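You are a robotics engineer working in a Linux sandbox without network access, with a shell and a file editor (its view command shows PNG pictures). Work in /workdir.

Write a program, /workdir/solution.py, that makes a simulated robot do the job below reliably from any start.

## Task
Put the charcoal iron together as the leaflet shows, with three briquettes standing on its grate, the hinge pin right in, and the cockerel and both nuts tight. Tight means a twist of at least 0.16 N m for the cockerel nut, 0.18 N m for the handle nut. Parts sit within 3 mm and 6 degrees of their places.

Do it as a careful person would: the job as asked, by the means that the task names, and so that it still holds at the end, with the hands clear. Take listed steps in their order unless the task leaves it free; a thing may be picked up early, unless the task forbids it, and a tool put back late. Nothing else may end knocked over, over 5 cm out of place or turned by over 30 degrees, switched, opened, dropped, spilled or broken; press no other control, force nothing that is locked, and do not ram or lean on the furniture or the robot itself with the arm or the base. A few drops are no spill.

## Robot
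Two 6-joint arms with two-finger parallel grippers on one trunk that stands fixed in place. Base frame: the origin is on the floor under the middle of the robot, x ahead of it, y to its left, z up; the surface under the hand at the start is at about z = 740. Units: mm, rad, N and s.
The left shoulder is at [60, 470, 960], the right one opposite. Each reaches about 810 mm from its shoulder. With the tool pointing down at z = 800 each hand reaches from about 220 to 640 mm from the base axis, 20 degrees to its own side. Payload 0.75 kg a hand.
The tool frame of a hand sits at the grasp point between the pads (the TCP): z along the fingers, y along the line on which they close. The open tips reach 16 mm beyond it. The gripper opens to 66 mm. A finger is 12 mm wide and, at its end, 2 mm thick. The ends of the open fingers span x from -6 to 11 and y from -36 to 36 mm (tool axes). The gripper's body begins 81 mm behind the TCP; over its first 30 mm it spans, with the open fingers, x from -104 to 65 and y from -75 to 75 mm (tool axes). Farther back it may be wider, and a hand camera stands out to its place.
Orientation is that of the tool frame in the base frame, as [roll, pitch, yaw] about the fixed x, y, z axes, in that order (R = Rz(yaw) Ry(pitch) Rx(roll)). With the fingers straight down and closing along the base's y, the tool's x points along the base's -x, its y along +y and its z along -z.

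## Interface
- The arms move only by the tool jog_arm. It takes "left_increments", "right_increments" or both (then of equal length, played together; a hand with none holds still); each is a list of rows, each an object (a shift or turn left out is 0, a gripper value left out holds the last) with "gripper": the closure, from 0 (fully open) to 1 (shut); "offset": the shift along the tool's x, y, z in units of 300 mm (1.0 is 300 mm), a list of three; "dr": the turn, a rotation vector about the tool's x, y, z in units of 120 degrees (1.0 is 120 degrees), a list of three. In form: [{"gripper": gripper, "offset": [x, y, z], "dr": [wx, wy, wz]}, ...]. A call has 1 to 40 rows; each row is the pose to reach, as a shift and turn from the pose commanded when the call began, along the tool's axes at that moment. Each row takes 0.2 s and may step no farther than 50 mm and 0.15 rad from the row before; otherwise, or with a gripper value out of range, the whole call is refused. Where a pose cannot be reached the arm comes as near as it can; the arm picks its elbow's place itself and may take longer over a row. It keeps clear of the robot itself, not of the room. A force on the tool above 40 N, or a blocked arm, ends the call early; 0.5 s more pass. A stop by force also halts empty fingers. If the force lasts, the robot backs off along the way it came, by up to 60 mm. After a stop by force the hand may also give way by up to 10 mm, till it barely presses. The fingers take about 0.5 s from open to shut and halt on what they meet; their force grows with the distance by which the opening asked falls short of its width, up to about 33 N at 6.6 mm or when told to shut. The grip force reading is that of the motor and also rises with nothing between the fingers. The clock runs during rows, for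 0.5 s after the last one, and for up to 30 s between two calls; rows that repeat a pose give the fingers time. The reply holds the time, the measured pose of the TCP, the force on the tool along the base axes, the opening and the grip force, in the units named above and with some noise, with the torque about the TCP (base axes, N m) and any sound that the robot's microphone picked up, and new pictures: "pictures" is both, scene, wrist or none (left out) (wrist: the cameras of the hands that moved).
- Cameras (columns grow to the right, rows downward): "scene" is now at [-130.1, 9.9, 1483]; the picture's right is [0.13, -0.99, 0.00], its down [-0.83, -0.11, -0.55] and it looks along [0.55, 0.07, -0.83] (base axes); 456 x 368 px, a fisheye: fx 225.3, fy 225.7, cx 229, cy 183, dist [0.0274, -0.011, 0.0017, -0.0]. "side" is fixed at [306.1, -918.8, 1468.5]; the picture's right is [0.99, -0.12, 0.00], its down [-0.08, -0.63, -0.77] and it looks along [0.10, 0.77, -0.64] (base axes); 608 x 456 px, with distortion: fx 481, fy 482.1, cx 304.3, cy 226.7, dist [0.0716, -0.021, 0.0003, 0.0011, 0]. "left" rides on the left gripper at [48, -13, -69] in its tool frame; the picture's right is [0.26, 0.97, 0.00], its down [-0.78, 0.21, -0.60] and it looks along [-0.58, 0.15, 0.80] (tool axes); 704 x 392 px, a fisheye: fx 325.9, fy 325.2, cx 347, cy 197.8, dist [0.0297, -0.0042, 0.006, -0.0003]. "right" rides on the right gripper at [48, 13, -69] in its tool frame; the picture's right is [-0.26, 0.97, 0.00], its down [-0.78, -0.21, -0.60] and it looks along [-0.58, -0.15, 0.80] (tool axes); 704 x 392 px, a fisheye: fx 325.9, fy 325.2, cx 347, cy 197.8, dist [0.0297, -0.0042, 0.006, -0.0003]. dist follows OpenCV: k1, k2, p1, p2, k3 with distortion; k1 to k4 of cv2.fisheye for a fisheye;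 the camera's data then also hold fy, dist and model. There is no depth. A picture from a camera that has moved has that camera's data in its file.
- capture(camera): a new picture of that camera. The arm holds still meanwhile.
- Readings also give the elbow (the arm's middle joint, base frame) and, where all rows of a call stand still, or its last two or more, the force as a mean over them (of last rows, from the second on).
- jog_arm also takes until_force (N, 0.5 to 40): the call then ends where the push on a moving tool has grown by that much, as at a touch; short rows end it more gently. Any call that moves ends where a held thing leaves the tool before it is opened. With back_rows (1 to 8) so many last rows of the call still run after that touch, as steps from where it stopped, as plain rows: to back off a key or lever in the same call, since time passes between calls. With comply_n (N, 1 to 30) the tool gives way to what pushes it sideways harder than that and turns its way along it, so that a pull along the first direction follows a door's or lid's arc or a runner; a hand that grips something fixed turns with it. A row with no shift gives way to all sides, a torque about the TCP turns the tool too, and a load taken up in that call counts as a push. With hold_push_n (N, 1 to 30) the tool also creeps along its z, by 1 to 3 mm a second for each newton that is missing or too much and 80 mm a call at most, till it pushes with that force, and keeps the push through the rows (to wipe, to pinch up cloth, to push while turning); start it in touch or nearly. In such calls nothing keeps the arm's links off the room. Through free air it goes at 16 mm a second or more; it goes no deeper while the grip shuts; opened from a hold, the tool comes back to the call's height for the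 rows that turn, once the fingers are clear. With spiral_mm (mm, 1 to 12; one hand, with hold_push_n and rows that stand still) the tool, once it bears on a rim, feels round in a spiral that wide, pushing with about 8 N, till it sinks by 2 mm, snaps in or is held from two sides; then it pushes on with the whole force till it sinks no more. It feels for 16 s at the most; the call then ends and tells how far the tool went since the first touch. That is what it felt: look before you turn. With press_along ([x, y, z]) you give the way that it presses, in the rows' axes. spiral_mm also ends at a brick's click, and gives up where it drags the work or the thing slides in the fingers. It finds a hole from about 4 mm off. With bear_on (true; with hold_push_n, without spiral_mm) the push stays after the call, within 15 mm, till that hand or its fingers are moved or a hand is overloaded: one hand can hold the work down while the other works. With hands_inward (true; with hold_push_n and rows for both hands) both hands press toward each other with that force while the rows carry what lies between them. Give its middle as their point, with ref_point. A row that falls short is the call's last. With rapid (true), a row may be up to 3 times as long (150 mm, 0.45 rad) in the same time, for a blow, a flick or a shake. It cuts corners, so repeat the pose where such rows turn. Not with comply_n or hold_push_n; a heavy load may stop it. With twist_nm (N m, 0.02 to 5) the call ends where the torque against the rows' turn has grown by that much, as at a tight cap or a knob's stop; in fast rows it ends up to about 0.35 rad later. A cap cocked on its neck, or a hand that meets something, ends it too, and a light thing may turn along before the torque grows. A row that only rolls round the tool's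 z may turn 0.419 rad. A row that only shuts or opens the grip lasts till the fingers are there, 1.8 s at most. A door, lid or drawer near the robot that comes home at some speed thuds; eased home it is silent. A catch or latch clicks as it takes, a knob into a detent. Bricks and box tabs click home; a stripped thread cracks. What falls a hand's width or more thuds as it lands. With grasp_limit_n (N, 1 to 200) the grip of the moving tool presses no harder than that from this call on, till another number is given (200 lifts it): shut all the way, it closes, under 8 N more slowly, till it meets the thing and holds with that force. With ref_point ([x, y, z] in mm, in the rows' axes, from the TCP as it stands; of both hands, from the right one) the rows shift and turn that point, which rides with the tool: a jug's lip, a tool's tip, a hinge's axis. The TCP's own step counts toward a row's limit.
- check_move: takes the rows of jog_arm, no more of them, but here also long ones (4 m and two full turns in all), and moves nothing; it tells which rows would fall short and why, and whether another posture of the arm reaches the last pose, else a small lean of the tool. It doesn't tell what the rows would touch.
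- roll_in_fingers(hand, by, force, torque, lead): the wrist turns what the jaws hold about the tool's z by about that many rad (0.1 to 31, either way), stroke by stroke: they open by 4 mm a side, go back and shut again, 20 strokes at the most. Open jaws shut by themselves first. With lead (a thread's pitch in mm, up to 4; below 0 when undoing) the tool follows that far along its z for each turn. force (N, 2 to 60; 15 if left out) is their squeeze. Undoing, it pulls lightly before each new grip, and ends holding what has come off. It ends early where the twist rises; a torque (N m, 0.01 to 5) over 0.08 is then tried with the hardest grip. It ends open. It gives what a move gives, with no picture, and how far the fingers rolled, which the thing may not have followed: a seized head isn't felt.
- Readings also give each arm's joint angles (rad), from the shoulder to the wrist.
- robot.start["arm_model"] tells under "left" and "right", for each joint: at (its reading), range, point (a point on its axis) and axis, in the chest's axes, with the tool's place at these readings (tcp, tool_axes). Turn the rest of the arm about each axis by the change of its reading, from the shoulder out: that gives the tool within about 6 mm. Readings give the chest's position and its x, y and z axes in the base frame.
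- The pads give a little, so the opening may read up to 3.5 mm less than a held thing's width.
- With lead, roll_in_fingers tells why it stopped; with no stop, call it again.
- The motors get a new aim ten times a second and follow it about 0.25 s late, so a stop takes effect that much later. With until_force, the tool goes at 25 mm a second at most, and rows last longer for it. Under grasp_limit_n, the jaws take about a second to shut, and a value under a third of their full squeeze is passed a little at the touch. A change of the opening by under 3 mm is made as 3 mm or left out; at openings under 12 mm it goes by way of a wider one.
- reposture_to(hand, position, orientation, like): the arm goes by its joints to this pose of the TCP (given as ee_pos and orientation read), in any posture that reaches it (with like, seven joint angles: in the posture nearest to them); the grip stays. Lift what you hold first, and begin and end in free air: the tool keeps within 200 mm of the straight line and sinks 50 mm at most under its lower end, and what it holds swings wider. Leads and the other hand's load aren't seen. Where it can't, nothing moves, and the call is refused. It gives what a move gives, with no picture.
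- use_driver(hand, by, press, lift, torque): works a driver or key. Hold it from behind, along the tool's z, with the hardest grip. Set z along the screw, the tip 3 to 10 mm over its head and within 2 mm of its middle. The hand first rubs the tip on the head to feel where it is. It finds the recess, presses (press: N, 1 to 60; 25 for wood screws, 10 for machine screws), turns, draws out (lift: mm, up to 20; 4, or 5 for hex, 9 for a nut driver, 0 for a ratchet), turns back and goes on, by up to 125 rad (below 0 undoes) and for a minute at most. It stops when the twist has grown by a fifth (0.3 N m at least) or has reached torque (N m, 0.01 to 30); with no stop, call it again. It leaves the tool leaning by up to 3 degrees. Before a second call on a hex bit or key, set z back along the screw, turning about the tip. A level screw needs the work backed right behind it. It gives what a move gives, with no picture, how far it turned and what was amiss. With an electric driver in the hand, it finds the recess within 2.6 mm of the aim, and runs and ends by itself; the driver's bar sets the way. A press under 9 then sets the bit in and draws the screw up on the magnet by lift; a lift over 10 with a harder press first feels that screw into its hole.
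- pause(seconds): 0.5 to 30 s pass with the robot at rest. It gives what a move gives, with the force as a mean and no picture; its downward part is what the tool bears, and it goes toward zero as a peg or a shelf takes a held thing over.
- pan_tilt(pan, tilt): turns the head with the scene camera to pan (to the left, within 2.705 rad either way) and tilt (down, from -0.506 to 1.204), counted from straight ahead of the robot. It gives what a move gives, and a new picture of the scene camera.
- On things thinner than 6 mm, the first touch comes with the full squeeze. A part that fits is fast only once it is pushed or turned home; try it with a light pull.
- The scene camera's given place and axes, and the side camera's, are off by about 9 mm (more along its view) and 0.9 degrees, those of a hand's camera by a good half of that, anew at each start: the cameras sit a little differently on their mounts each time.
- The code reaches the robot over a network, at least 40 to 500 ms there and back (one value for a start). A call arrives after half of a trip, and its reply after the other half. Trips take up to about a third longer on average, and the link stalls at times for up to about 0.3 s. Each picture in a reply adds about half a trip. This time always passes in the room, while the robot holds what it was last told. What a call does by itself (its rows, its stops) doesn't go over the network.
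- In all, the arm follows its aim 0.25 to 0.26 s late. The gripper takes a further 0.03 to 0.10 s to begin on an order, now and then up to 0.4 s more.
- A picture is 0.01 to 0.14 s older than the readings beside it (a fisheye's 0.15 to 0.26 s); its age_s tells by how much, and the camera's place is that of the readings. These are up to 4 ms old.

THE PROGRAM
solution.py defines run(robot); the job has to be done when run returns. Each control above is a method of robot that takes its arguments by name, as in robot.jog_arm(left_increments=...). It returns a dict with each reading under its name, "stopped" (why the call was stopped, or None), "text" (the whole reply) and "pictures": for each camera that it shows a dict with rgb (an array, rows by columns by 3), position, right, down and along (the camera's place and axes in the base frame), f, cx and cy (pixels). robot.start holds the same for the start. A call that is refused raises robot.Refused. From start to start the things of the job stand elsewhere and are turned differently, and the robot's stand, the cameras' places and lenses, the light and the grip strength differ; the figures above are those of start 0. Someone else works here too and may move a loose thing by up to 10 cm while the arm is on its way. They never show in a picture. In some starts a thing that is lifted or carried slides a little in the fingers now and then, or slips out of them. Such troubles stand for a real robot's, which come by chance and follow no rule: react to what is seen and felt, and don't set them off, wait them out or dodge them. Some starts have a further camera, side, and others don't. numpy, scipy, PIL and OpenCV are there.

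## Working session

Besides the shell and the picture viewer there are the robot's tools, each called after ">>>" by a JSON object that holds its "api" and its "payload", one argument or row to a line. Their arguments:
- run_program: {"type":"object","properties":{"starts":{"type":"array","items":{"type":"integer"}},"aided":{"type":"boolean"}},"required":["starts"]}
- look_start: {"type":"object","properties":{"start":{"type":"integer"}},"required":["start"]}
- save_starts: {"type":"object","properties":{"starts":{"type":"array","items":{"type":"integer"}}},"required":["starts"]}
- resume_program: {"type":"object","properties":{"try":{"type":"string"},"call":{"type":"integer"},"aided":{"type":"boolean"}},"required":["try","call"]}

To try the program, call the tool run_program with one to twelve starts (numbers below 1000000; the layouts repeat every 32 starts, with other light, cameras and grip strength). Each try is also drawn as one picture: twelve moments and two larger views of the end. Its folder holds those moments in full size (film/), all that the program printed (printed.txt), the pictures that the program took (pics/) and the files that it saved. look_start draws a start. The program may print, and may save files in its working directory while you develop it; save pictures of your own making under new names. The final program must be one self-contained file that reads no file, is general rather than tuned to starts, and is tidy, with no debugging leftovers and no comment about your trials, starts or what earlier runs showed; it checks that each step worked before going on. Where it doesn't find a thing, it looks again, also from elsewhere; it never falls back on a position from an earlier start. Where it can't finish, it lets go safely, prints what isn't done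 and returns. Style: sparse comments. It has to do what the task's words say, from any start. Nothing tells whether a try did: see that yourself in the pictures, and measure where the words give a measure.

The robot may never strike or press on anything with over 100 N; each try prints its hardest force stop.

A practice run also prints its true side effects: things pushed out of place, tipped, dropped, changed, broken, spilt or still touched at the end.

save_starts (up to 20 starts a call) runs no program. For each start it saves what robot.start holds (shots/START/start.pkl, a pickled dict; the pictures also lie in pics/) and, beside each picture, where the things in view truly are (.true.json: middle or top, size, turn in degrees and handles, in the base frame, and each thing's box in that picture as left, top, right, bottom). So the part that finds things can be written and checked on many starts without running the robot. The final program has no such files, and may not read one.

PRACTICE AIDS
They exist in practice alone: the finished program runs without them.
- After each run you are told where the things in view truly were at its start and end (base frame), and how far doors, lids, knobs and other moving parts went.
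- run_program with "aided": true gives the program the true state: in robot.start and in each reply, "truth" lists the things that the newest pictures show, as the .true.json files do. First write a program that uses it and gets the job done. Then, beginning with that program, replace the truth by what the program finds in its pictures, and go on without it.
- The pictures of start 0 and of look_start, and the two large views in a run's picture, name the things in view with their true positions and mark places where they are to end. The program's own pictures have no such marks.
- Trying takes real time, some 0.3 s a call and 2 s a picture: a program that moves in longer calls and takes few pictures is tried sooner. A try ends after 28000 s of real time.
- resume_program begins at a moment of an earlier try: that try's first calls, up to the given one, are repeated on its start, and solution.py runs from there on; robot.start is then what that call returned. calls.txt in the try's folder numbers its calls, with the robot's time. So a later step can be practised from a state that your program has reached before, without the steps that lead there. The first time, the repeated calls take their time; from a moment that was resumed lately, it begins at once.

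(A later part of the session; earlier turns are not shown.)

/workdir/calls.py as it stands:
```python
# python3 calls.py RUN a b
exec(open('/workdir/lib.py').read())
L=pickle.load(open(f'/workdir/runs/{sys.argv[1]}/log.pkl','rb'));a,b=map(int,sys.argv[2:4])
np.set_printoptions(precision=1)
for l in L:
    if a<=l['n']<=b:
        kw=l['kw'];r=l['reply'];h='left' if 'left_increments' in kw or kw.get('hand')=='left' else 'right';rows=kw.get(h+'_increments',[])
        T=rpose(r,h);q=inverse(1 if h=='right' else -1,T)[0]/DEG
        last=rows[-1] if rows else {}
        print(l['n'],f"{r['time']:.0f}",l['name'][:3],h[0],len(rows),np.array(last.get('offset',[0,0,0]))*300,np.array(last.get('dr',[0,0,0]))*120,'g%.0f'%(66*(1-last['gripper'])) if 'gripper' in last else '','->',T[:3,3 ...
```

View /workdir/v/a.png

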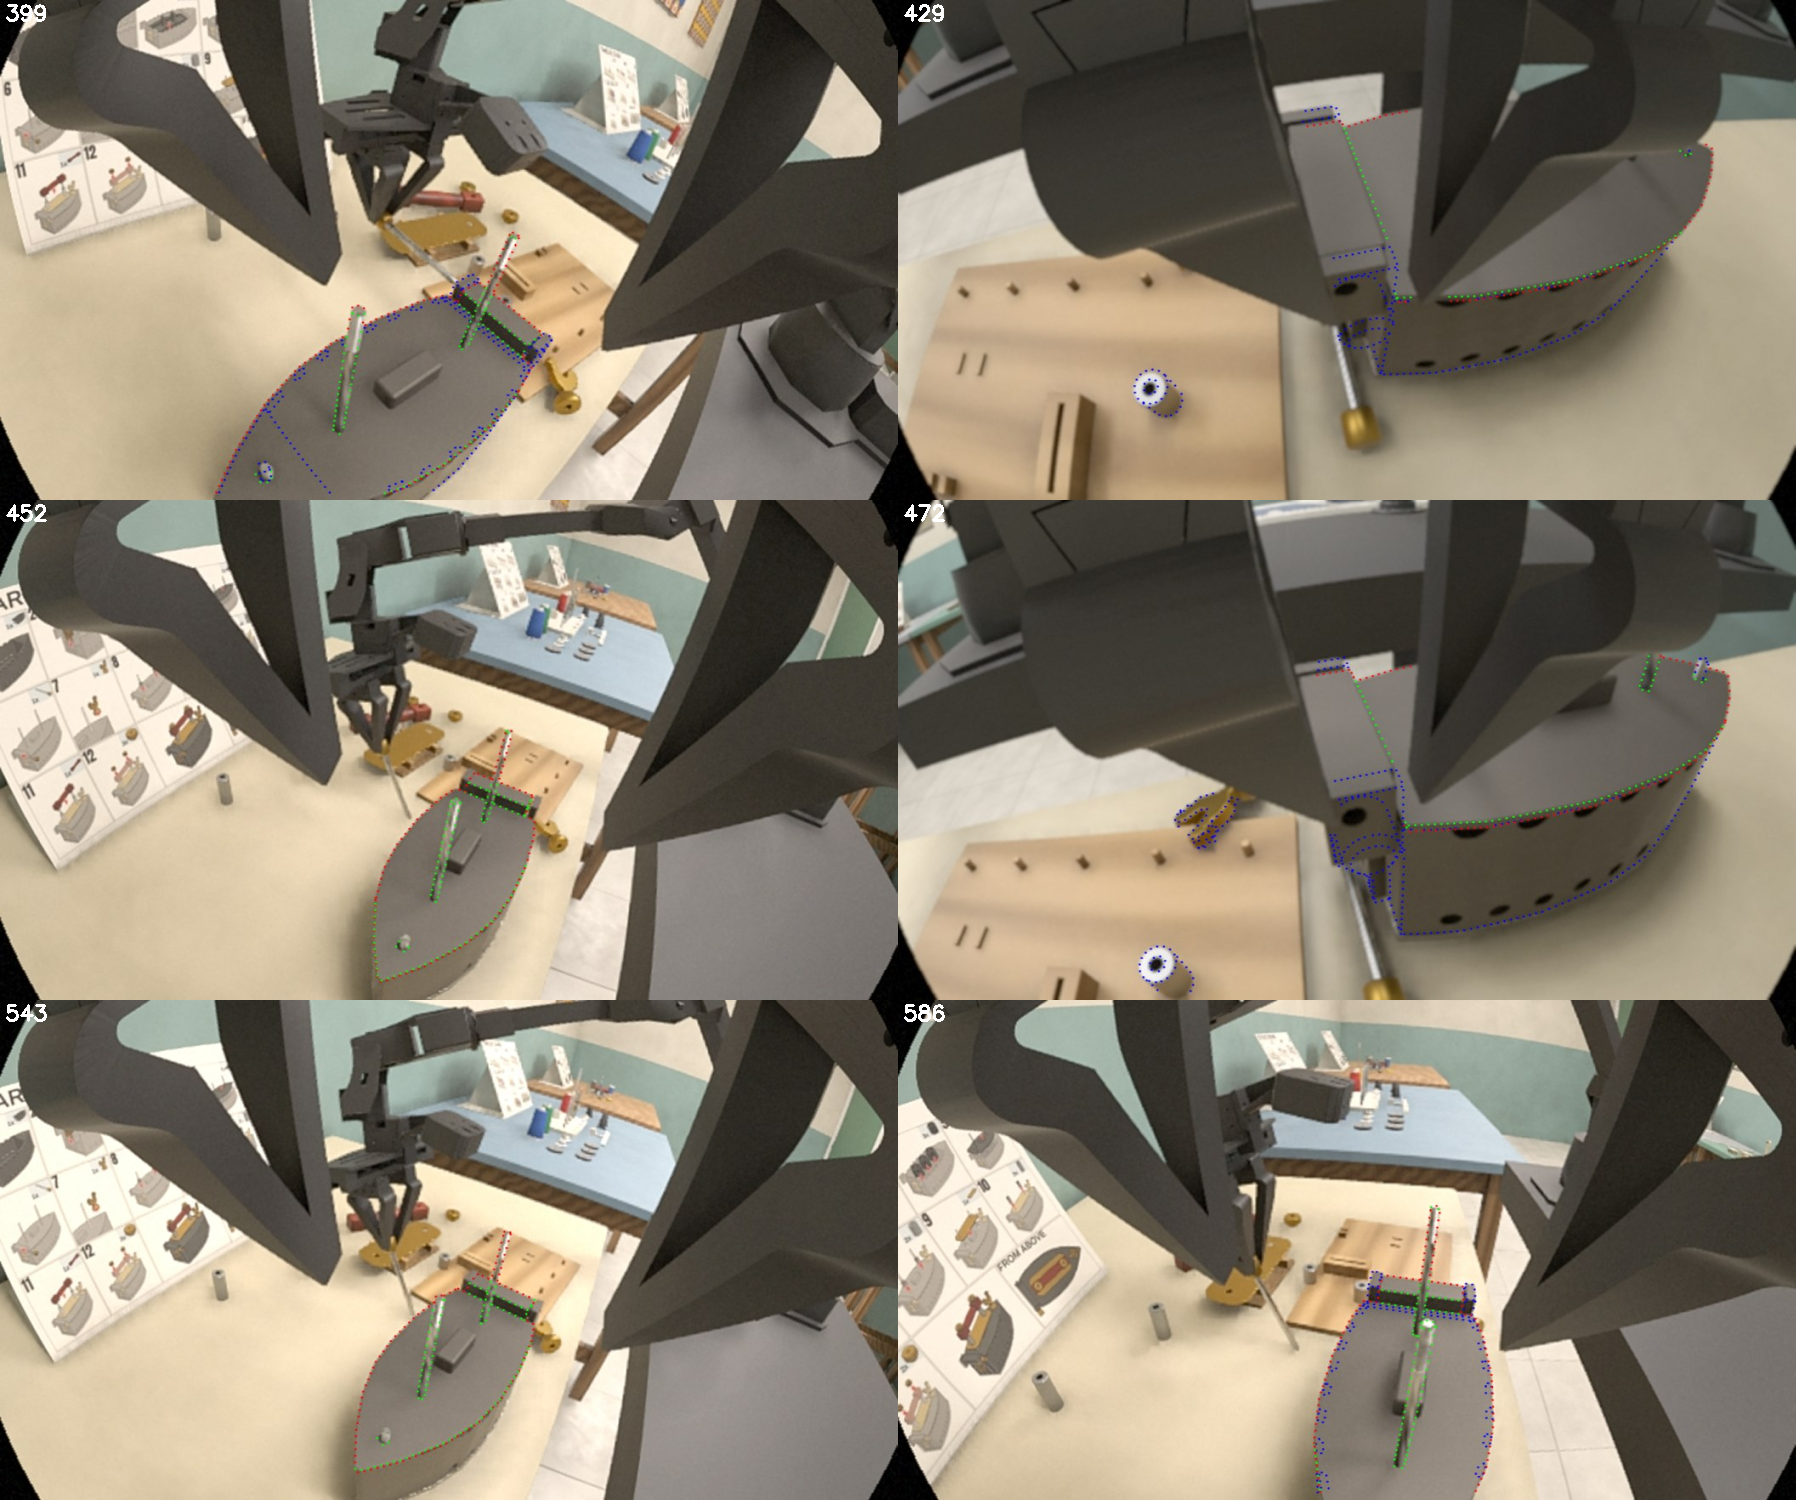

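```bash
cd /workdir; export OMP_NUM_THREADS=1; python3 sheet.py 034_start202 387,390,391,392,395,442 180,0,880,588 0.87; sed -n '/def pin_shape/,/^def /p' src/c_parts.py; grep -n "HINGE\|LUG" src/c_parts.py | head; python3 calls.py 034_start202 395 426 | cut -c1-200; for r in runs/03[234]*; do echo $r; grep -m4 "hinge pin:0" $r/trace.txt | tail -1 | cut -c1-150;  grep -B4 -A3 -m1 " watch " $r/trace.txt | cut -c1-160; done
```

```text
def pin_shape():
    return Shape([lathe([(6, 0), (8, 2), (8, 16)], BRASS), lathe([(2.45, 16), (2.45, 99), (1.2, 104)], STEEL, 12)])


def cockerel_shape():
10:HINGE_X, HINGE_Z, LUG = -12.9, 86.5, 41.7
51:        pieces += [box((-21.6, 0), (s * 34.2, s * LUG), (65, 95), IRON),
53:        pieces += [mark(circle(3.65, 12, HINGE_X, s * HINGE_Z), y, IRON).moved(turn(X, 90 * s)) for y in (-34.2, LUG)]
395 988 jog r 4 [-6.8  0.3 -1.1] [-0.   0.3  0. ]  -> [ 495.2 -225.1  838.3] q [   0.4   62.8 -152.9] gap 14.8 F [ 9.  5. -2.] -0.01 
396 989 jog l 1 [0 0 0] [0 0 0] g66 -> [ 388.5  441.1 1086.2] q [ -0.5 113.8  -1.4] gap 65.8 F [0. 0. 0.] 0.01 
397 990 jog l 3 [-5.6 -1.4  2.7] [-0.1  0.6  0.5]  -> [ 389.5  439.9 1083.6] q [ -0.5 113.9  -1.5] gap 65.8 F [-4.  1. -2.] -0.01 
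398 995 jog l 22 [ -15.  -499.9   94. ] [ 10.6 -30.5  57.2]  -> [310.1 -50.2 987.5] q [11.5 70.8 -3.6] gap 65.8 F [-5.  9. -1.] -0.01 
399 997 jog l 4 [-0.  0.  0.] [-0. -0.  0.]  -> [310.3 -50.6 987.7] q [11.5 70.9 -3.5] gap 65.8 F [-5.  8. -1.] -0.03 
400 1002 jog l 22 [ 336.5  262.2 -282.9] [-11.   29.9 -57.7]  -> [ 392.1  440.4 1083.9] q [ -0.4 113.9  -1.7] gap 65.8 F [ 8. -0.  2.] -0.05 
401 1003 jog l 1 [ 0. -0.  0.] [ 0. -0.  0.]  -> [ 391.7  440.4 1083.8] q [ -0.4 113.9  -1.7] gap 65.8 F [ 8. -1.  1.] -0.02 
402 1004 jog r 3 [-7.   4.1 12.9] [-0.7 -2.3  0.1]  -> [ 490.6 -227.1  837.7] q [   0.9   63.1 -153. ] gap 14.8 F [ 1. -1.  1.] 0.0 
403 1005 jog r 4 [ -4.6  -4.2 -13.1] [ 0.7  1.7 -0.2]  -> [ 489.4 -230.1  840.3] q [   0.3   61.7 -152. ] gap 14.8 F [12.  4. -4.] -0.05 
404 1010 jog r 23 [ 0.1 -0.1  9.7] [-0.4 -1.1  0.1]  -> [ 488.4 -229.9  841.2] q [   0.7   62.4 -152.7] gap 14.8 F [-3. -4.  1.] 0.0 
405 1012 jog r 3 [-3.3  1.3  3. ] [-0.2 -0.3  0. ]  -> [ 488.7 -229.2  840.8] q [   0.8   62.2 -152.8] gap 14.8 F [3. 1. 3.] 0.07 
406 1017 jog r 23 [ 3.4 -1.8 -3. ] [ 0.3  0.6 -0. ]  -> [ 487.2 -225.1  841.9] q [   0.7   62.2 -152.5] gap 14.8 F [-5. -4. -0.] 0.0 
407 1018 jog r 3 [-3.5  1.9  3. ] [-0.3 -0.6 -0.2]  -> [ 487.2 -225.2  841.7] q [   0.7   62.2 -152.4] gap 14.8 F [2. 0. 3.] -0.05 
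408 1020 jog r 4 [ -1.3  -1.8 -12.6] [0.7 1.3 0.2]  -> [ 486.3 -227.8  844.8] q [   0.8   61.8 -152. ] gap 14.5 F [13.  4. -2.] -0.07 
409 1025 jog r 23 [1.3 0.5 9.6] [-0.5 -1.   0. ]  -> [ 481.  -225.7  838. ] q [   0.9   62.  -152.2] gap 14.8 F [-2. -1.  0.] 0.0 
410 1026 jog r 3 [-1.2  0.1 -9.6] [ 0.4  1.1 -0.3]  -> [ 478.3 -226.1  837.6] q [   0.5   61.5 -152.1] gap 14.8 F [ 7.  3. -3.] -0.03 
411 1028 jog r 5 [-9.8 -0.7  0.2] [ 0.1 -0.1  0.3]  -> [ 470.8 -227.7  838. ] q [   0.9   60.7 -152.1] gap 14.8 F [10.  4. -2.] 0.05 
412 1029 jog r 5 [-9.2  0.3  0.2] [-0.1  0.  -0.1]  -> [ 463.  -227.6  837.7] q [   0.8   59.6 -151.6] gap 14.8 F [ 9.  5. -3.] 0.0 
413 1031 jog r 5 [-9.5 -0.2  0.2] [ 0. -0.  0.]  -> [ 453.3 -227.5  837.1] q [   0.8   58.4 -150.9] gap 14.8 F [ 8.  5. -3.] -0.03 
414 1032 jog r 5 [-9.5 -0.2  0.2] [ 0. -0.  0.]  -> [ 443.6 -227.9  838. ] q [   0.7   57.7 -149.8] gap 14.8 F [ 9.  5. -5.] -0.04 
415 1034 jog r 5 [-9.8 -0.6  0.2] [ 0.1 -0.1  0.1]  -> [ 434.8 -227.6  836.6] q [   0.5   56.5 -149.1] gap 14.8 F [ 9.  4. -5.] 0.0 
416 1036 jog r 5 [-9.5 -0.2  0.2] [-0. -0.  0.]  -> [ 426.9 -228.5  837.3] q [   0.5   55.8 -148.5] gap 14.8 F [ 8.  5. -4.] -0.03 
417 1041 jog r 23 [ 0.9 -0.4  7.7] [-0.4 -0.6  0. ]  -> [ 423.6 -226.8  838.9] q [   0.8   55.6 -148.4] gap 14.8 F [-1. -1. -0.] 0.02 
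418 1042 jog r 3 [-3.4  2.2  2.7] [-0.3 -0.5 -0.2]  -> [ 423.  -226.2  838.9] q [   0.8   55.6 -148.6] gap 14.8 F [2. 1. 2.] 0.01 
419 1044 jog r 5 [ -7.1  -1.8 -10. ] [0.7 1.1 0.2]  -> [ 416.  -227.9  840.3] q [   0.4   54.9 -147.6] gap 14.8 F [10.  4. -4.] -0.02 
420 1045 jog r 5 [-9.5 -0.2  0.2] [-0. -0.  0.]  -> [ 407.7 -228.2  840.4] q [   0.4   54.1 -146.9] gap 14.8 F [ 9.  4. -3.] -0.02 
421 1050 jog r 23 [ 1.  -0.5  7.1] [-0.4 -0.6  0. ]  -> [ 406.  -227.5  838.1] q [   0.8   53.8 -147.3] gap 14.8 F [-1. -1. -0.] 0.03 
422 1052 jog r 3 [-1.   0.6 -7.1] [ 0.4  0.6 -0. ]  -> [ 405.2 -227.7  838.6] q [   0.8   54.2 -147.1] gap 14.8 F [ 5.  2. -8.] -0.03 
423 1053 jog r 4 [-4.8  0.3  0.1] [-0.1  0.1 -0.1]  -> [ 404.1 -228.6  839.6] q [   0.8   53.1 -147. ] gap 14.8 F [11.  5. -4.] -0.07 
424 1054 jog r 3 [-3.4  0.5  0. ] [-0.2 -0.3  0. ]  -> [ 401.8 -229.6  840.8] q [   0.4   53.1 -146.2] gap 14.8 F [10.  5. -4.] -0.03 
425 1055 jog r 3 [-1.9 -1.1  0. ] [ 0.3  0.2 -0.1]  -> [ 401.6 -229.7  841. ] q [   0.4   53.1 -146.7] gap 14.8 F [ 8.  2. -4.] 0.03 
426 1057 jog r 3 [7.7 1.6 6.8] [-0.6 -0.8  0.2]  -> [ 402.8 -228.9  840.1] q [   0.7   53.6 -147.1] gap 14.8 F [-4. -4.  2.] 0.04 
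runs/032_start166
333 823s look r hinge pin:0.58/0.88[ 0.6 -0.2 -0.5][-1.3 -7.5 -0.8]
335 833s look r lid:- hinge pin:0.43/0.88[ 0.6 -0.2  0.4][-0.6  1.5  2.8]
336 838s look r lid:0.80/0.48[ 0.5 -0.2 -0.9][-0.1 -0.1  0.1] hinge pin:0.43/0.89[-0.3  0.4 -0.7][-0.5 -6.3 -4.5]
337 843s look r lid:0.66/0.58[0.3 0.7 0.2][ 0.   0.3 -0. ] hinge pin:0.43/0.87[ 0.5 -0.  -0.3][-0.7 -6.3 -1.5]
340 850s look r hinge pin:0.36/0.90[-0.2  0.2 -0.6][-1.2 -6.4  1.4]
343 857s watch [-0.5 -0.6  0.2] [-0.4 -0.1 -0.3]
343 857s look l lid:0.75/0.94[-0.8 -0.5 -0.8][ 0.1 -0.1  0.4] hinge pin:0.60/0.88[-0.7 -2.   0.9][ 1.2  0.4 -5.7]
343 857s watch [0.4 1.6 0.5] [-1.5  0.4 -0.3]
345 863s approach r gap14.4 F[-8. -4. -0.] [-0.8 -1.2 -0.3]
runs/032_start172
393 959s look r hinge pin:0.53/0.88[-2.9  0.3 -1.6][-0.2 -3.4 -6.1]
130 364s plan grate[364.  74. 853.] l0@[364.  74.] l0@[364.  73.]
131 367s look l body:0.67/0.25[ 1.1 -0.1 -1.2][ 0.2 -0.1  0.1] grate:0.52/0.56[-2.1  0.5  5.7][-0.1  3.  -0.3]
132 370s look l body:0.62/0.33[ 0.9 -0.2 -0.7][-0.3  0.1  0.1] grate:0.52/0.56[-1.9  0.5  4.9][-0.   2.8 -0.3]
133 372s look l body:0.61/0.35[ 0.2 -0.1 -0.4][-0.2  0.1  0. ] grate:0.51/0.56[-1.6  0.3  4. ][-0.   2.4 -0.2]
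137 383s watch [ 1.5  0.5 -2.6] [ 0.1  0.1 -0. ]
137 383s look r body:0.44/0.78[-1.1  0.7 -0.6][0.2 0.1 0.1] grate:0.46/0.80[-2.1  0.7  5.2][ 0.3  2.  -0.6]
137 383s watch [ 0.5  0.5 -0.6] [ 0.6  1.7 -0.6]
140 392s approach l gap51.8 F[-6.  8. -4.] [ 0.2 -0.7 -0. ]
runs/032_start180
runs/032_start190
306 764s look r hinge pin:0.41/0.91[-0.5  0.  -0.2][-0.8 -7.2 -4.8]
365 911s look r lid:- hinge pin:0.38/0.87[ 0.8 -0.1  0. ][-1.3 -3.8 -1.9]
366 915s look r lid:0.63/0.67[-0.7  0.3  0.8][0.1 0.3 0.3] hinge pin:0.43/0.89[ 0.3 -0.   0.3][ 0.6  2.4 -3.5]
367 919s look r lid:0.57/0.21[-0.   0.8 -0.1][ 0.4 -0.1 -0.5] hinge pin:0.36/0.87[ 0.5 -0.1 -0.1][-1.2 -3.7 -9.3]
370 924s look r hinge pin:0.38/0.86[ 0.5 -0.  -0.1][-0.9 -3.9 -5.2]
374 933s watch [-0.5 -2.1  1.1] [ 0.3 -0.2 -0. ]
374 933s look l lid:0.61/0.94[-0.2  0.9  0.2][ 0.2  0.2 -0.1] hinge pin:0.55/0.84[-2.7 -3.8  2.3][-2.9  6.4 13.4]
374 933s watch [1.2 2.2 1. ] [-1.9  0.6 -0. ]
377 941s approach r gap14.7 F[-4. -3.  1.] [ 0.5 -0.1 -0.1]
runs/033_start192
402 1064s look r hinge pin:0.46/0.88[0.6 0.  0.4][-0.3 -0.5  0.5]
404 1075s look r lid:0.49/0.16[-0.8  0.1  0.6][0.4 0.3 0. ] hinge pin:0.36/0.88[ 0.6 -0.1 -0.1][-1.2 -5.7  3.9]
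405 1079s look r lid:0.64/0.56[0.3 0.2 0.2][-0.1  0.2  0.2] hinge pin:0.39/0.90[ 0.7 -0.1  0.3][ 0.4 -0.7 -0.3]
406 1082s look r lid:0.59/0.74[-0.1 -0.1 -0.2][-0.1  0.2  0. ] hinge pin:0.34/0.90[-0.4  0.2  0. ][-0.1  0.  11.6]
409 1090s look r hinge pin:0.34/0.88[ 0.6 -0.1 -0.3][-1.3 -7.5 -1.1]
412 1098s watch [-1.7  0.2 -0.4] [-0.2 -0.1  0.2]
412 1098s look l lid:0.68/0.96[ 0.9 -0.1 -2. ][ 0.1 -0.   0.2] hinge pin:0.59/0.88[-0.7 -2.1  0.5][ 4.7 -4.7 -0. ]
412 1098s watch [-1.9 -0.6 -0.3] [ 0.3 -0.3  0.2]
414 1105s approach r gap14.8 F[ 8.  6. -3.] [-2.   1.5 -0.4]
runs/033_start193
341 888s look r hinge pin:0.51/0.90[-0.3 -0.3  0.2][-0.2 -1.2 -9.6]
344 900s look r lid:- hinge pin:0.38/0.87[ 0.8 -0.  -0.1][-1.1 -6.2  1.7]
345 904s look r lid:0.53/0.77[-0.8  0.9 -1.1][0.1 0.4 0.4] hinge pin:0.43/0.90[ 0.  -0.2  0.2][ 0.4  0.8 -1.4]
346 908s look r lid:0.42/0.29[ 0.2  1.3 -0.9][ 0.6 -0.5 -0.4] hinge pin:0.38/0.87[2.8 0.7 1.7][0.5 1.5 7. ]
349 914s look r hinge pin:0.35/0.87[ 0.1  0.1 -0.5][-1.1 -6.7  1.3]
353 926s watch [-0.8 -1.2 -0.3] [-0.4 -0.1 -0.1]
353 926s look l lid:0.69/0.75[-1.  -0.9 -0.8][-0.2 -0.5  0.2] hinge pin:0.68/0.87[-1.7 -2.8  0.7][ 2.6 -0.2  3.3]
353 926s watch [-0.4 -0.1  0.1] [-1.1  0.3 -0. ]
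356 935s approach r gap14.8 F[-8. -5.  1.] [0.2 0.3 0. ]
runs/033_start194
400 1100s look r hinge pin:0.51/1.00[ 1.  -0.1  0.3][-0.  -0.5 11.7]
417 1137s look r lid:0.43/0.17[ 0.1  1.1 -0.7][ 0.4 -0.1  0.2] hinge pin:0.44/0.86[-0.1 -0.3  0.8][-0.3  7.   3.7]
418 1141s look r lid:0.48/0.74[-0.6  0.3 -0.4][ 0.1  0.4 -0. ] hinge pin:0.44/0.88[-0.   0.1  0.1][ 0.4 -0.2  0.1]
419 1145s look r lid:0.53/0.42[-0.4 -0.  -0.7][0.1 0.4 0. ] hinge pin:0.34/0.89[ 0.8 -0.  -0.3][-0.2 -7.2 -3.9]
422 1153s look r hinge pin:0.42/0.87[ 0.1 -0.2  0.8][-0.2  7.3  1.9]
425 1161s watch [-0.3 -1.8  0.2] [-0.2 -0.2  0.2]
425 1161s look l lid:0.65/0.98[-0.7  1.7  2.9][-0.  -0.2  0.5] hinge pin:0.69/0.90[-2.1 -2.5  2. ][ 2.3 -0.7 -7.1]
425 1161s watch [-0.2 -1.3  0.5] [-0.6  0.2  0.2]
427 1168s approach r gap14.7 F[-4. -3.  1.] [2.4 1.8 1.7]
runs/033_start195
361 1026s look r hinge pin:0.55/1.00[0.7 0.3 0.9][0.  0.  3.1]
320 891s look r lid:0.50/0.21[-0.9 -0.8 -0.8][0.  0.1 0.1] hinge pin:-
321 895s look r lid:0.70/0.55[0.6 0.1 0.3][-0.1  0.2 -0.2] hinge pin:-
322 900s look r lid:0.52/0.35[ 0.1 -0.1 -0.3][-0.2  0.2  0.1] hinge pin:-
325 907s look r hinge pin:-
328 917s watch [ 0.3 -2.5  0.3] [ 0.1 -0.  -0.1]
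328 917s look l lid:0.67/0.92[ 0.3 -0.2 -0.3][0.3 0.1 0.5] hinge pin:-
328 917s watch [ 0.1 -2.5  0.7] [ 0.1  0.2 -0.1]
330 923s approach r gap17.7 F[1. 0. 2.] [ 1.6 -0.8  0.9]
runs/034_start197
286 755s look r hinge pin:0.46/0.87[-0.  -0.1 -0.6][-1.5 -7.8 -7.8]
289 766s look r lid:- hinge pin:0.41/0.87[ 0.2  0.  -0.5][-1.5 -6.8 -5.6]
290 770s look r lid:0.68/0.59[0.3 0.5 0. ][0.5 0.1 0.1] hinge pin:0.38/0.87[-0.3  0.2 -0.7][-0.6 -6.9 -1.3]
291 774s look r lid:0.61/0.92[ 0.6  0.7 -0.4][ 0.2 -0.   0.1] hinge pin:0.42/0.84[-0.2 -0.   0. ][ 0.2  0.7 -1.4]
294 781s look r hinge pin:0.37/0.89[ 0.1  0.1 -0.6][-1.1 -6.8 -5. ]
297 789s watch [-0.3 -0.2 -0.1] [-0.4  0.3 -0. ]
297 789s look l lid:0.71/0.95[-1.4 -0.4 -0.1][-0.3  0.1  0.2] hinge pin:0.60/0.88[ 2.   2.1 -0. ][-2.1  1.5  2.2]
297 789s watch [-0.2  0.3  0.5] [-0.4  0.4 -0. ]
299 794s approach r gap14.6 F[-6. -5.  0.] [ 0.8 -0.1  1.2]
runs/034_start199
306 898s look r hinge pin:0.50/0.88[-0.2 -0.1 -0.1][-1.4 -7.9 -5.4]
309 910s look r lid:- hinge pin:0.47/0.88[ 0.5 -0.   0.5][-0.6  1.3  5.5]
310 914s look r lid:0.62/0.57[-0.1  0.1 -0.3][0.  0.1 0. ] hinge pin:0.38/0.88[0.  0.1 0.2][0.4 0.7 0.4]
311 918s look r lid:0.59/0.78[ 0.9  0.3 -0.2][ 0.1  0.  -0. ] hinge pin:0.45/0.88[-0.   0.5  0.2][0.6 0.8 1.6]
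314 925s look r hinge pin:0.36/0.87[-0.5  0.4 -0.8][-1.1 -6.9  3.7]
318 938s watch [ 0.1 -0.5  0.7] [-0.1  0.1  0.1]
318 938s look l lid:0.59/0.87[-1.1 -0.2 -1. ][-0.2 -0.1  0. ] hinge pin:0.61/0.86[ 0.9  1.  -1. ][-2.   1.7 -7.7]
318 938s watch [0.4 0.3 0.6] [-0.5  0.3  0.1]
321 948s approach r gap14.5 F[2. 1. 0.] [ 0.9 -0.   0.4]
runs/034_start200
416 1197s look r hinge pin:0.57/0.99[-1.6 -0.3 -0.2][ 1.2 -0.1 -6.6]
418 1205s look r lid:- hinge pin:0.40/0.95[-0.5 -0.  -0.7][ 0.2 -4.3  1.4]
419 1210s look r lid:0.60/0.70[0.5 0.2 0.2][ 0.   0.1 -0. ] hinge pin:0.55/0.91[-0.9  0.3 -1.1][-0.2 -5.1 -6.6]
420 1214s look r lid:0.40/0.36[ 0.1 -0.4 -0.1][-0.1 -0.1  0.2] hinge pin:0.51/0.90[-0.9  0.  -1.2][-0.6 -5.6 -4.1]
423 1222s look r hinge pin:0.45/0.93[-0.1 -0.1 -0.5][-0.2 -4.   2.2]
428 1241s watch [ 0.2 -0.3  1.4] [-0.  -0.   0.1]
428 1241s look l lid:0.63/0.69[ 1.4 -1.4 -0.2][-0.2 -0.4  0.2] hinge pin:0.52/0.89[-0.7  1.1 -1.6][-1.6  2.   4.9]
428 1241s watch [ 0.2 -0.1  1.1] [-0.3  0.2  0.1]
432 1256s approach r gap14.8 F[-1. -3.  1.] [-0.7 -0.5 -0.3]
runs/034_start202
387 961s look r hinge pin:0.42/0.41[0.  0.1 0.4][ 0.5 -0.6  1.5]
390 974s look r lid:- hinge pin:0.47/0.38[1.3 0.  0.2][ 0.5 -6.5  0.8]
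391 977s look r lid:0.55/0.51[-0.4 -0.3  0.1][-0.2  0.5  0.1] hinge pin:0.47/0.39[-0.4  0.3 -0.6][-0.9 -6.9 -9.9]
392 981s look r lid:0.58/0.77[-0.3 -0.4 -0.1][0.  0.  0.2] hinge pin:0.44/0.36[ 0.3  0.3 -0.3][-0.6 -6.5 -6.8]
395 988s look r hinge pin:0.39/0.40[-0.4  0.3 -0.7][ 0.6 -6.5 -0.6]
399 997s watch [ 0.5 -0.7  0.4] [-0.3 -0.1 -0.1]
399 997s look l lid:0.64/0.81[ 0.4 -0.8 -0.4][ 0.1 -0.   0.1] hinge pin:0.46/0.89[ 0.8 -0.6 -0.9][ 0.9  0.8 -5.6]
399 997s watch [0.9 0.4 0.3] [-0.9 -0.  -0.2]
402 1004s approach r gap14.8 F[ 1. -1.  1.] [1.2 0.9 0.4]
```

View /workdir/v/a.png

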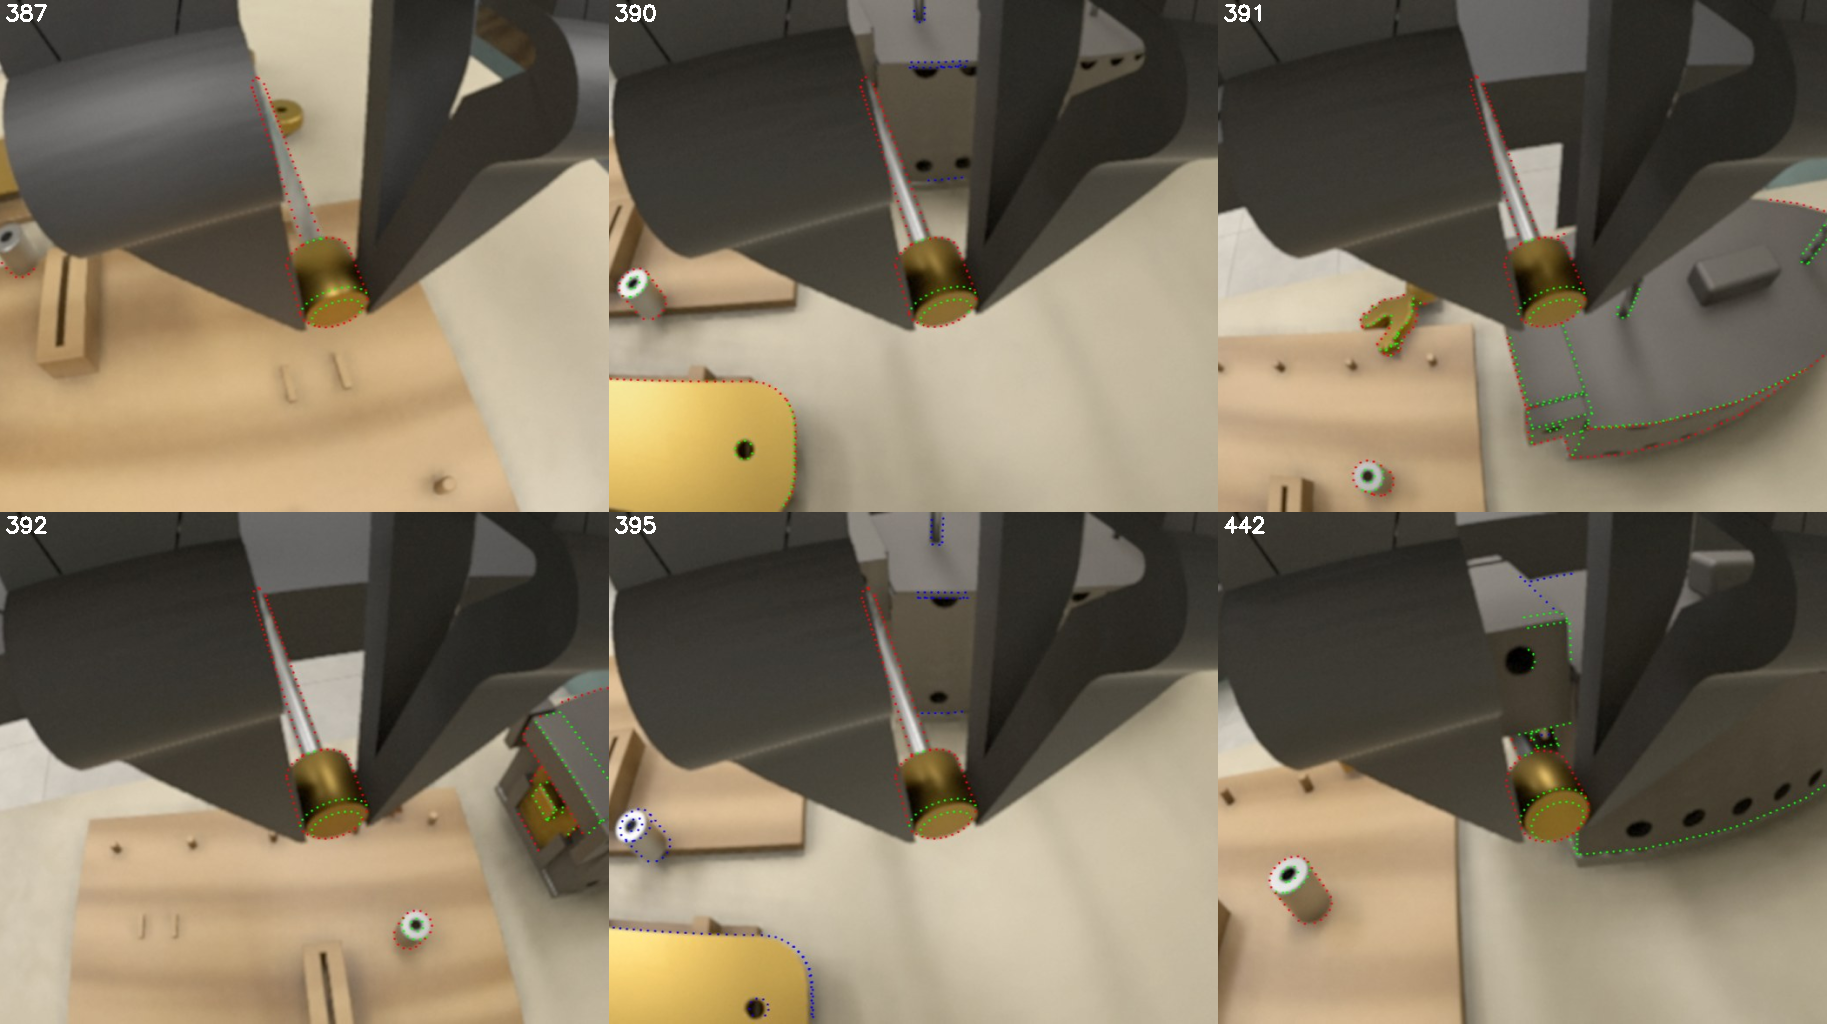

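```bash
cd /workdir; for r in runs/029* runs/03[0-4]*; do echo $r; grep -h -A5 -B1 "slide.* 83 " $r/trace.txt | grep -v "^--" | awk '{$2="";$4="";$5="";print}' | cut -c1-90 | head -9 | tr '\n' '|'; echo; done | cut -c1-560; grep -A1 FAIL d1.txt | tail -1
```

```text
runs/029_start132

runs/029_start140

runs/029_start143

runs/029_start151

runs/030_start134
334  approach   F[11. 7. -2.] [-0.9 -0.2 -0.3]|335  slide   F[11. 7. -2.] 83 [-2.6 1.9 -0.6] 2.7|336  slide   F[10. 6. -2.] 79.0 [-1.6 1.4 -0.5] 1.7|337  slide   F[10. 8. -2.] 69.6 [-0.4 1.5 -0.8] 0.5|338  slide   F[10. 6. -3.] 60.2 [-1.5 1.3 0.6] 1.5|339  slide   F[10. 6. -2.] 50.9 [-1.5 1.4 0.2] 1.5|340  slide   F[ 8. 6. -4.] 41.5 [-0.8 1.4 0.4] 0.9|
runs/030_start148
356  approach   F[-3. -3. 2.] [1.3 0.9 0.4]|357  slide   F[13. 11. -2.] 83 [-1.6 0.9 -0.9] 1.7|358  slide   F[ 4. 4. -3.] 79.0 [-0.5 0.9 -1.1] 0.6|359  slide   F[13. 10. -3.] 69.6 [-0.9 1.1 0.1] 0.9|360  slide   F[11. 10. -3.] 60.2 [-1.9 1.1 -0.3] 1.9|361  slide   F[11. 9. -2.] 50.9 [-0.8 0.9 -0.7] 0.9|362  slide   F[11. 8. -4.] 41.5 [-0.2 0.9 -0.4] 0.3|
runs/030_start158

runs/030_start159
427  approach   F[10. 6. -3.] [-0.8 0.8 0.3]|428  slide   F[ 9. 4. -3.] 83 [-0.2 -0.2 -0.8] 0.2|429  slide   F[ 9. 6. -4.] 79.0 [-0.4 -0.4 -0.5] 0.4|430  slide   F[ 9. 5. -3.] 69.6 [ 0.1 0.4 -0.3] -0.2|431  slide   F[ 9. 6. -4.] 60.2 [ 0.4 0.2 -0.6] -0.5|432  slide   F[ 7. 4. -5.] 50.9 [ 0.9 -0.2 -0.7] -0.9|433  slide   F[ 8. 4. -4.] 41.5 [ 0.4 0.2 -0.6] -0.4|
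runs/031_start1

runs/031_start14

runs/031_start3

runs/031_start9

runs/032_start166
347  approach   F[10. 6. -3.] [-0.2 0.1 0.9]|348  slide   F[ 8. 5. -4.] 83 [-1.3 1.3 0.4] 1.5|349  slide   F[ 9. 6. -3.] 79.0 [-0.7 1.1 -0.7] 1.0|350  slide   F[10. 5. -3.] 69.6 [-1.3 1.2 0.5] 1.5|351  slide   F[ 7. 6. -4.] 60.2 [-0.4 1.1 -0.2] 0.6|352  slide   F[ 9. 6. -3.] 50.9 [-1.1 0.9 -0.1] 1.2|353  slide   F[ 8. 7. -3.] 41.5 [-1.1 1.1 0.6] 1.3|
runs/032_start172
410  approach   F[12. 7. -3.] [-0.1 0.2 0.8]|411  slide   F[12. 8. -2.] 83 [-0.2 0. 0. ] 0.2|412  slide   F[11. 7. -2.] 79.0 [-0.3 0.1 0.5] 0.3|413  slide   F[11. 7. -2.] 69.6 [-0.4 -0.1 0.6] 0.4|414  slide   F[10. 6. -3.] 60.2 [-0. 0. 0.4] 0.0|415  slide   F[10. 5. -4.] 50.9 [-1. -0.3 0.7] 1.0|416  slide   F[ 9. 5. -2.] 41.5 [-0.3 -0.3 0. ] 0.4|
runs/032_start180

runs/032_start190
316  approach   F[ 6. 5. -3.] [-0.6 -0.1 -0.8]|317  slide   F[ 6. 6. -3.] 83 [-5.5 2.8 -0.7] 6.0|319  felt   F[ 6. 4. -4.] 83 [-5. 1.9 1.1] 6.0|321  felt   F[ 3. 2. -4.] 83 [-5. 2.2 -1.1] 6.0|322  slide   F[ 8. 4. -3.] 79.0 [-8.6 5.1 -1.1] 9.9|324  felt   F[ 4. 2. -5.] 79.0 [-4.1 3. 1.1] 9.8|326  felt   F[-2. -4. 1.] 79.0 [-4.7 1.7 -0.3] 9.6|336  approach   F[ 3. 4. -4.] [-0.1 0.8 -0.6]|337  slide   F[ 6. 4. -4.] 83 [-4.8 3.1 -0.7] 5.7|
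runs/033_start192
416  approach   F[ 8. 5. -3.] [-1.5 0.1 -0.7]|417  slide   F[ 7. 4. -4.] 83 [-0.9 1.9 0.5] 1.2|418  slide   F[ 6. 3. -3.] 79.0 [-1.5 1.8 0.6] 1.8|419  slide   F[ 7. 5. -3.] 69.6 [-0. 1.5 0. ] 0.3|420  slide   F[ 6. 4. -3.] 60.2 [0.3 1.6 0.4] -0.1|421  slide   F[ 6. 4. -4.] 50.9 [-0.9 1.4 0.9] 1.1|422  slide   F[ 6. 4. -4.] 41.5 [ 0.6 1.2 -0. ] -0.4|
runs/033_start193
356  approach   F[-8. -5. 1.] [0.2 0.3 0. ]|357  slide   F[ 9. 6. -4.] 83 [-0.2 1.1 0.5] 0.1|358  slide   F[ 9. 6. -3.] 79.0 [-0.3 -0. -0.2] 0.3|359  slide   F[ 8. 6. -3.] 69.6 [-0.3 0.1 -0.1] 0.3|360  slide   F[ 8. 6. -3.] 60.2 [-0.8 0.1 -0.5] 0.7|361  slide   F[ 8. 6. -3.] 50.9 [-0.9 0.4 -0.9] 0.9|362  slide   F[ 8. 6. -3.] 41.5 [-0.1 -0.3 -0.7] 0.1|
runs/033_start194
433  approach   F[ 8. 5. -4.] [0.3 0.2 0.9]|434  slide   F[10. 7. -3.] 83 [ 0.1 -0.1 -0.2] -0.1|435  slide   F[10. 6. -2.] 79.0 [ 0.3 -0.1 0.7] -0.2|436  slide   F[ 9. 6. -3.] 69.6 [-0.7 -0.1 0.3] 0.7|437  slide   F[10. 5. -3.] 60.2 [-2. -0.3 -0.6] 2.0|438  slide   F[ 9. 6. -3.] 50.9 [-0.7 0. -0.1] 0.6|439  slide   F[ 9. 7. -4.] 41.5 [-0.1 -0.1 -0.2] 0.1|
runs/033_start195
330  approach   F[1. 0. 2.] [ 1.6 -0.8 0.9]|331  slide   F[ 8. 6. -3.] 83 [ 1.2 -0.6 -1.8] -1.3|332  slide   F[ 8. 4. -3.] 79.0 [ 0.4 0.2 -1.1] -0.4|333  slide   F[ 6. 5. -4.] 69.6 [-0.6 0.4 -0.6] 0.7|334  slide   F[ 7. 6. -4.] 60.2 [ 0.9 0.6 -0.5] -0.8|335  slide   F[ 7. 6. -3.] 50.9 [ 0.7 1.6 -1.3] -0.4|336  slide   F[ 6. 6. -3.] 41.5 [-0.4 -1.4 -1.5] 0.1|379  approach   F[ 8. 6. -3.] [-0.2 -0.3 0.6]|380  slide   F[ 8. 5. -3.] 83 [-1.8 0.5 -0.1] 1.8|
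runs/034_start197
303  approach   F[ 8. 8. -2.] [-1.1 0.4 -1. ]|304  slide   F[ 8. 7. -2.] 83 [-1.3 0.4 -1.1] 1.3|305  slide   F[ 9. 7. -2.] 79.0 [-0.4 -0.3 -1. ] 0.4|306  slide   F[ 8. 7. -2.] 69.6 [-0.7 -0.3 -1. ] 0.7|307  slide   F[ 8. 7. -3.] 60.2 [-0.9 -0.4 -1.1] 0.9|308  slide   F[ 7. 7. -2.] 50.9 [ 0.3 -0.2 -0.9] -0.3|309  slide   F[ 8. 7. -2.] 41.5 [-0.3 -0.1 -1. ] 0.3|
runs/034_start199
321  approach   F[2. 1. 0.] [ 0.9 -0. 0.4]|322  slide   F[ 9. 4. -3.] 83 [-1.5 1. 0.3] 1.5|323  slide   F[ 8. 5. -2.] 79.0 [-1.6 0.9 0.6] 1.6|324  slide   F[ 8. 5. -2.] 69.6 [-1.6 0.8 0.4] 1.6|325  slide   F[ 9. 5. -3.] 60.2 [-1.5 0.8 -0.2] 1.5|326  slide   F[ 7. 5. -3.] 50.9 [-0.9 0.6 -0.3] 0.9|327  slide   F[ 8. 5. -3.] 41.5 [-1.1 0.8 -0.2] 1.2|
runs/034_start200
432  approach   F[-1. -3. 1.] [-0.7 -0.5 -0.3]|433  slide   F[ -2. -10. 2.] 83 [-0.4 5.1 1.9] 5.0|435  felt   F[ 1. 7. -4.] 83 [-0.6 0.1 -0.6] -0.0|436  slide   F[ 0. -6. 0.] 79.0 [-0.5 1.1 0.3] 1.0|437  slide   F[-1. -7. 1.] 69.6 [-1. 1. 0.2] 0.8|438  slide   F[-1. -6. 0.] 60.2 [-1. 0.8 -0.6] 0.6|439  slide   F[-1. -7. 1.] 50.9 [-1.1 0.8 -0.2] 0.6|
runs/034_start202
402  approach   F[ 1. -1. 1.] [1.2 0.9 0.4]|403  slide   F[12. 4. -4.] 83 [-5.9 2.5 -0.5] 5.9|405  felt   F[3. 1. 3.] 83 [-5.1 2.5 -1.6] 5.1|407  felt   F[2. 0. 3.] 83 [-3.7 -1.3 -2.3] 3.6|408  slide   F[13. 4. -2.] 79.0 [-6.8 0.2 -5. ] 6.8|410  felt   F[ 7. 3. -3.] 79.0 [1.3 0.1 0.9] -1.3|411  slide   F[10. 4. -2.] 69.6 [-0.5 1.6 0.2] 0.5|455  approach   F[ 8. 3. -0.] [ 0.7 -0.8 0.7]|456  slide   F[11. 6. -0.] 83 [0.7 0.5 0.6] -0.7|
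    handl:l15 l15 | handl:l15 l15 | D461,27,93 | D390,37,10 | D390,39,1 | D386,27,21 | D394,40,1 | D421,4,61 | D396,37,5 | D390,38,0 | D415,18,54 | D391,34,79 | grate:l0 l0 | grate:l0 l0 | D359,15,66 | D427,55,64 | D441,42,84 | D395,39,4 | D390,38,0 | shutt:NONE | !!no way was found to bring the shutter to its seat | shutt:NONE | !!no way was found to bring the shutter to its seat | D370,49,14 | D419,123,79 | D401,91,70 | D401,83,76 | D402,89,73 | D401,99,82 | D396,92,77 | D396,82,71 | shutt:r25 r65 | shutt:r25 r65 | grate:l0 l0 | grate:l0 l0 | briqu:l30 l30 l0 l0 | briqu:l30 l30 l0 l0 | briqu:l0 l0 | briqu:l0 l0 | briqu:l15 l15 l0 l0 | briqu:l15 l15 l0 l0 | briqu:l0 l0 | briqu:l0 l0 | briqu:l0 l0 | briqu:l0 l0 | lid:NONE | !!no way was found to bring the lid to its seat
```

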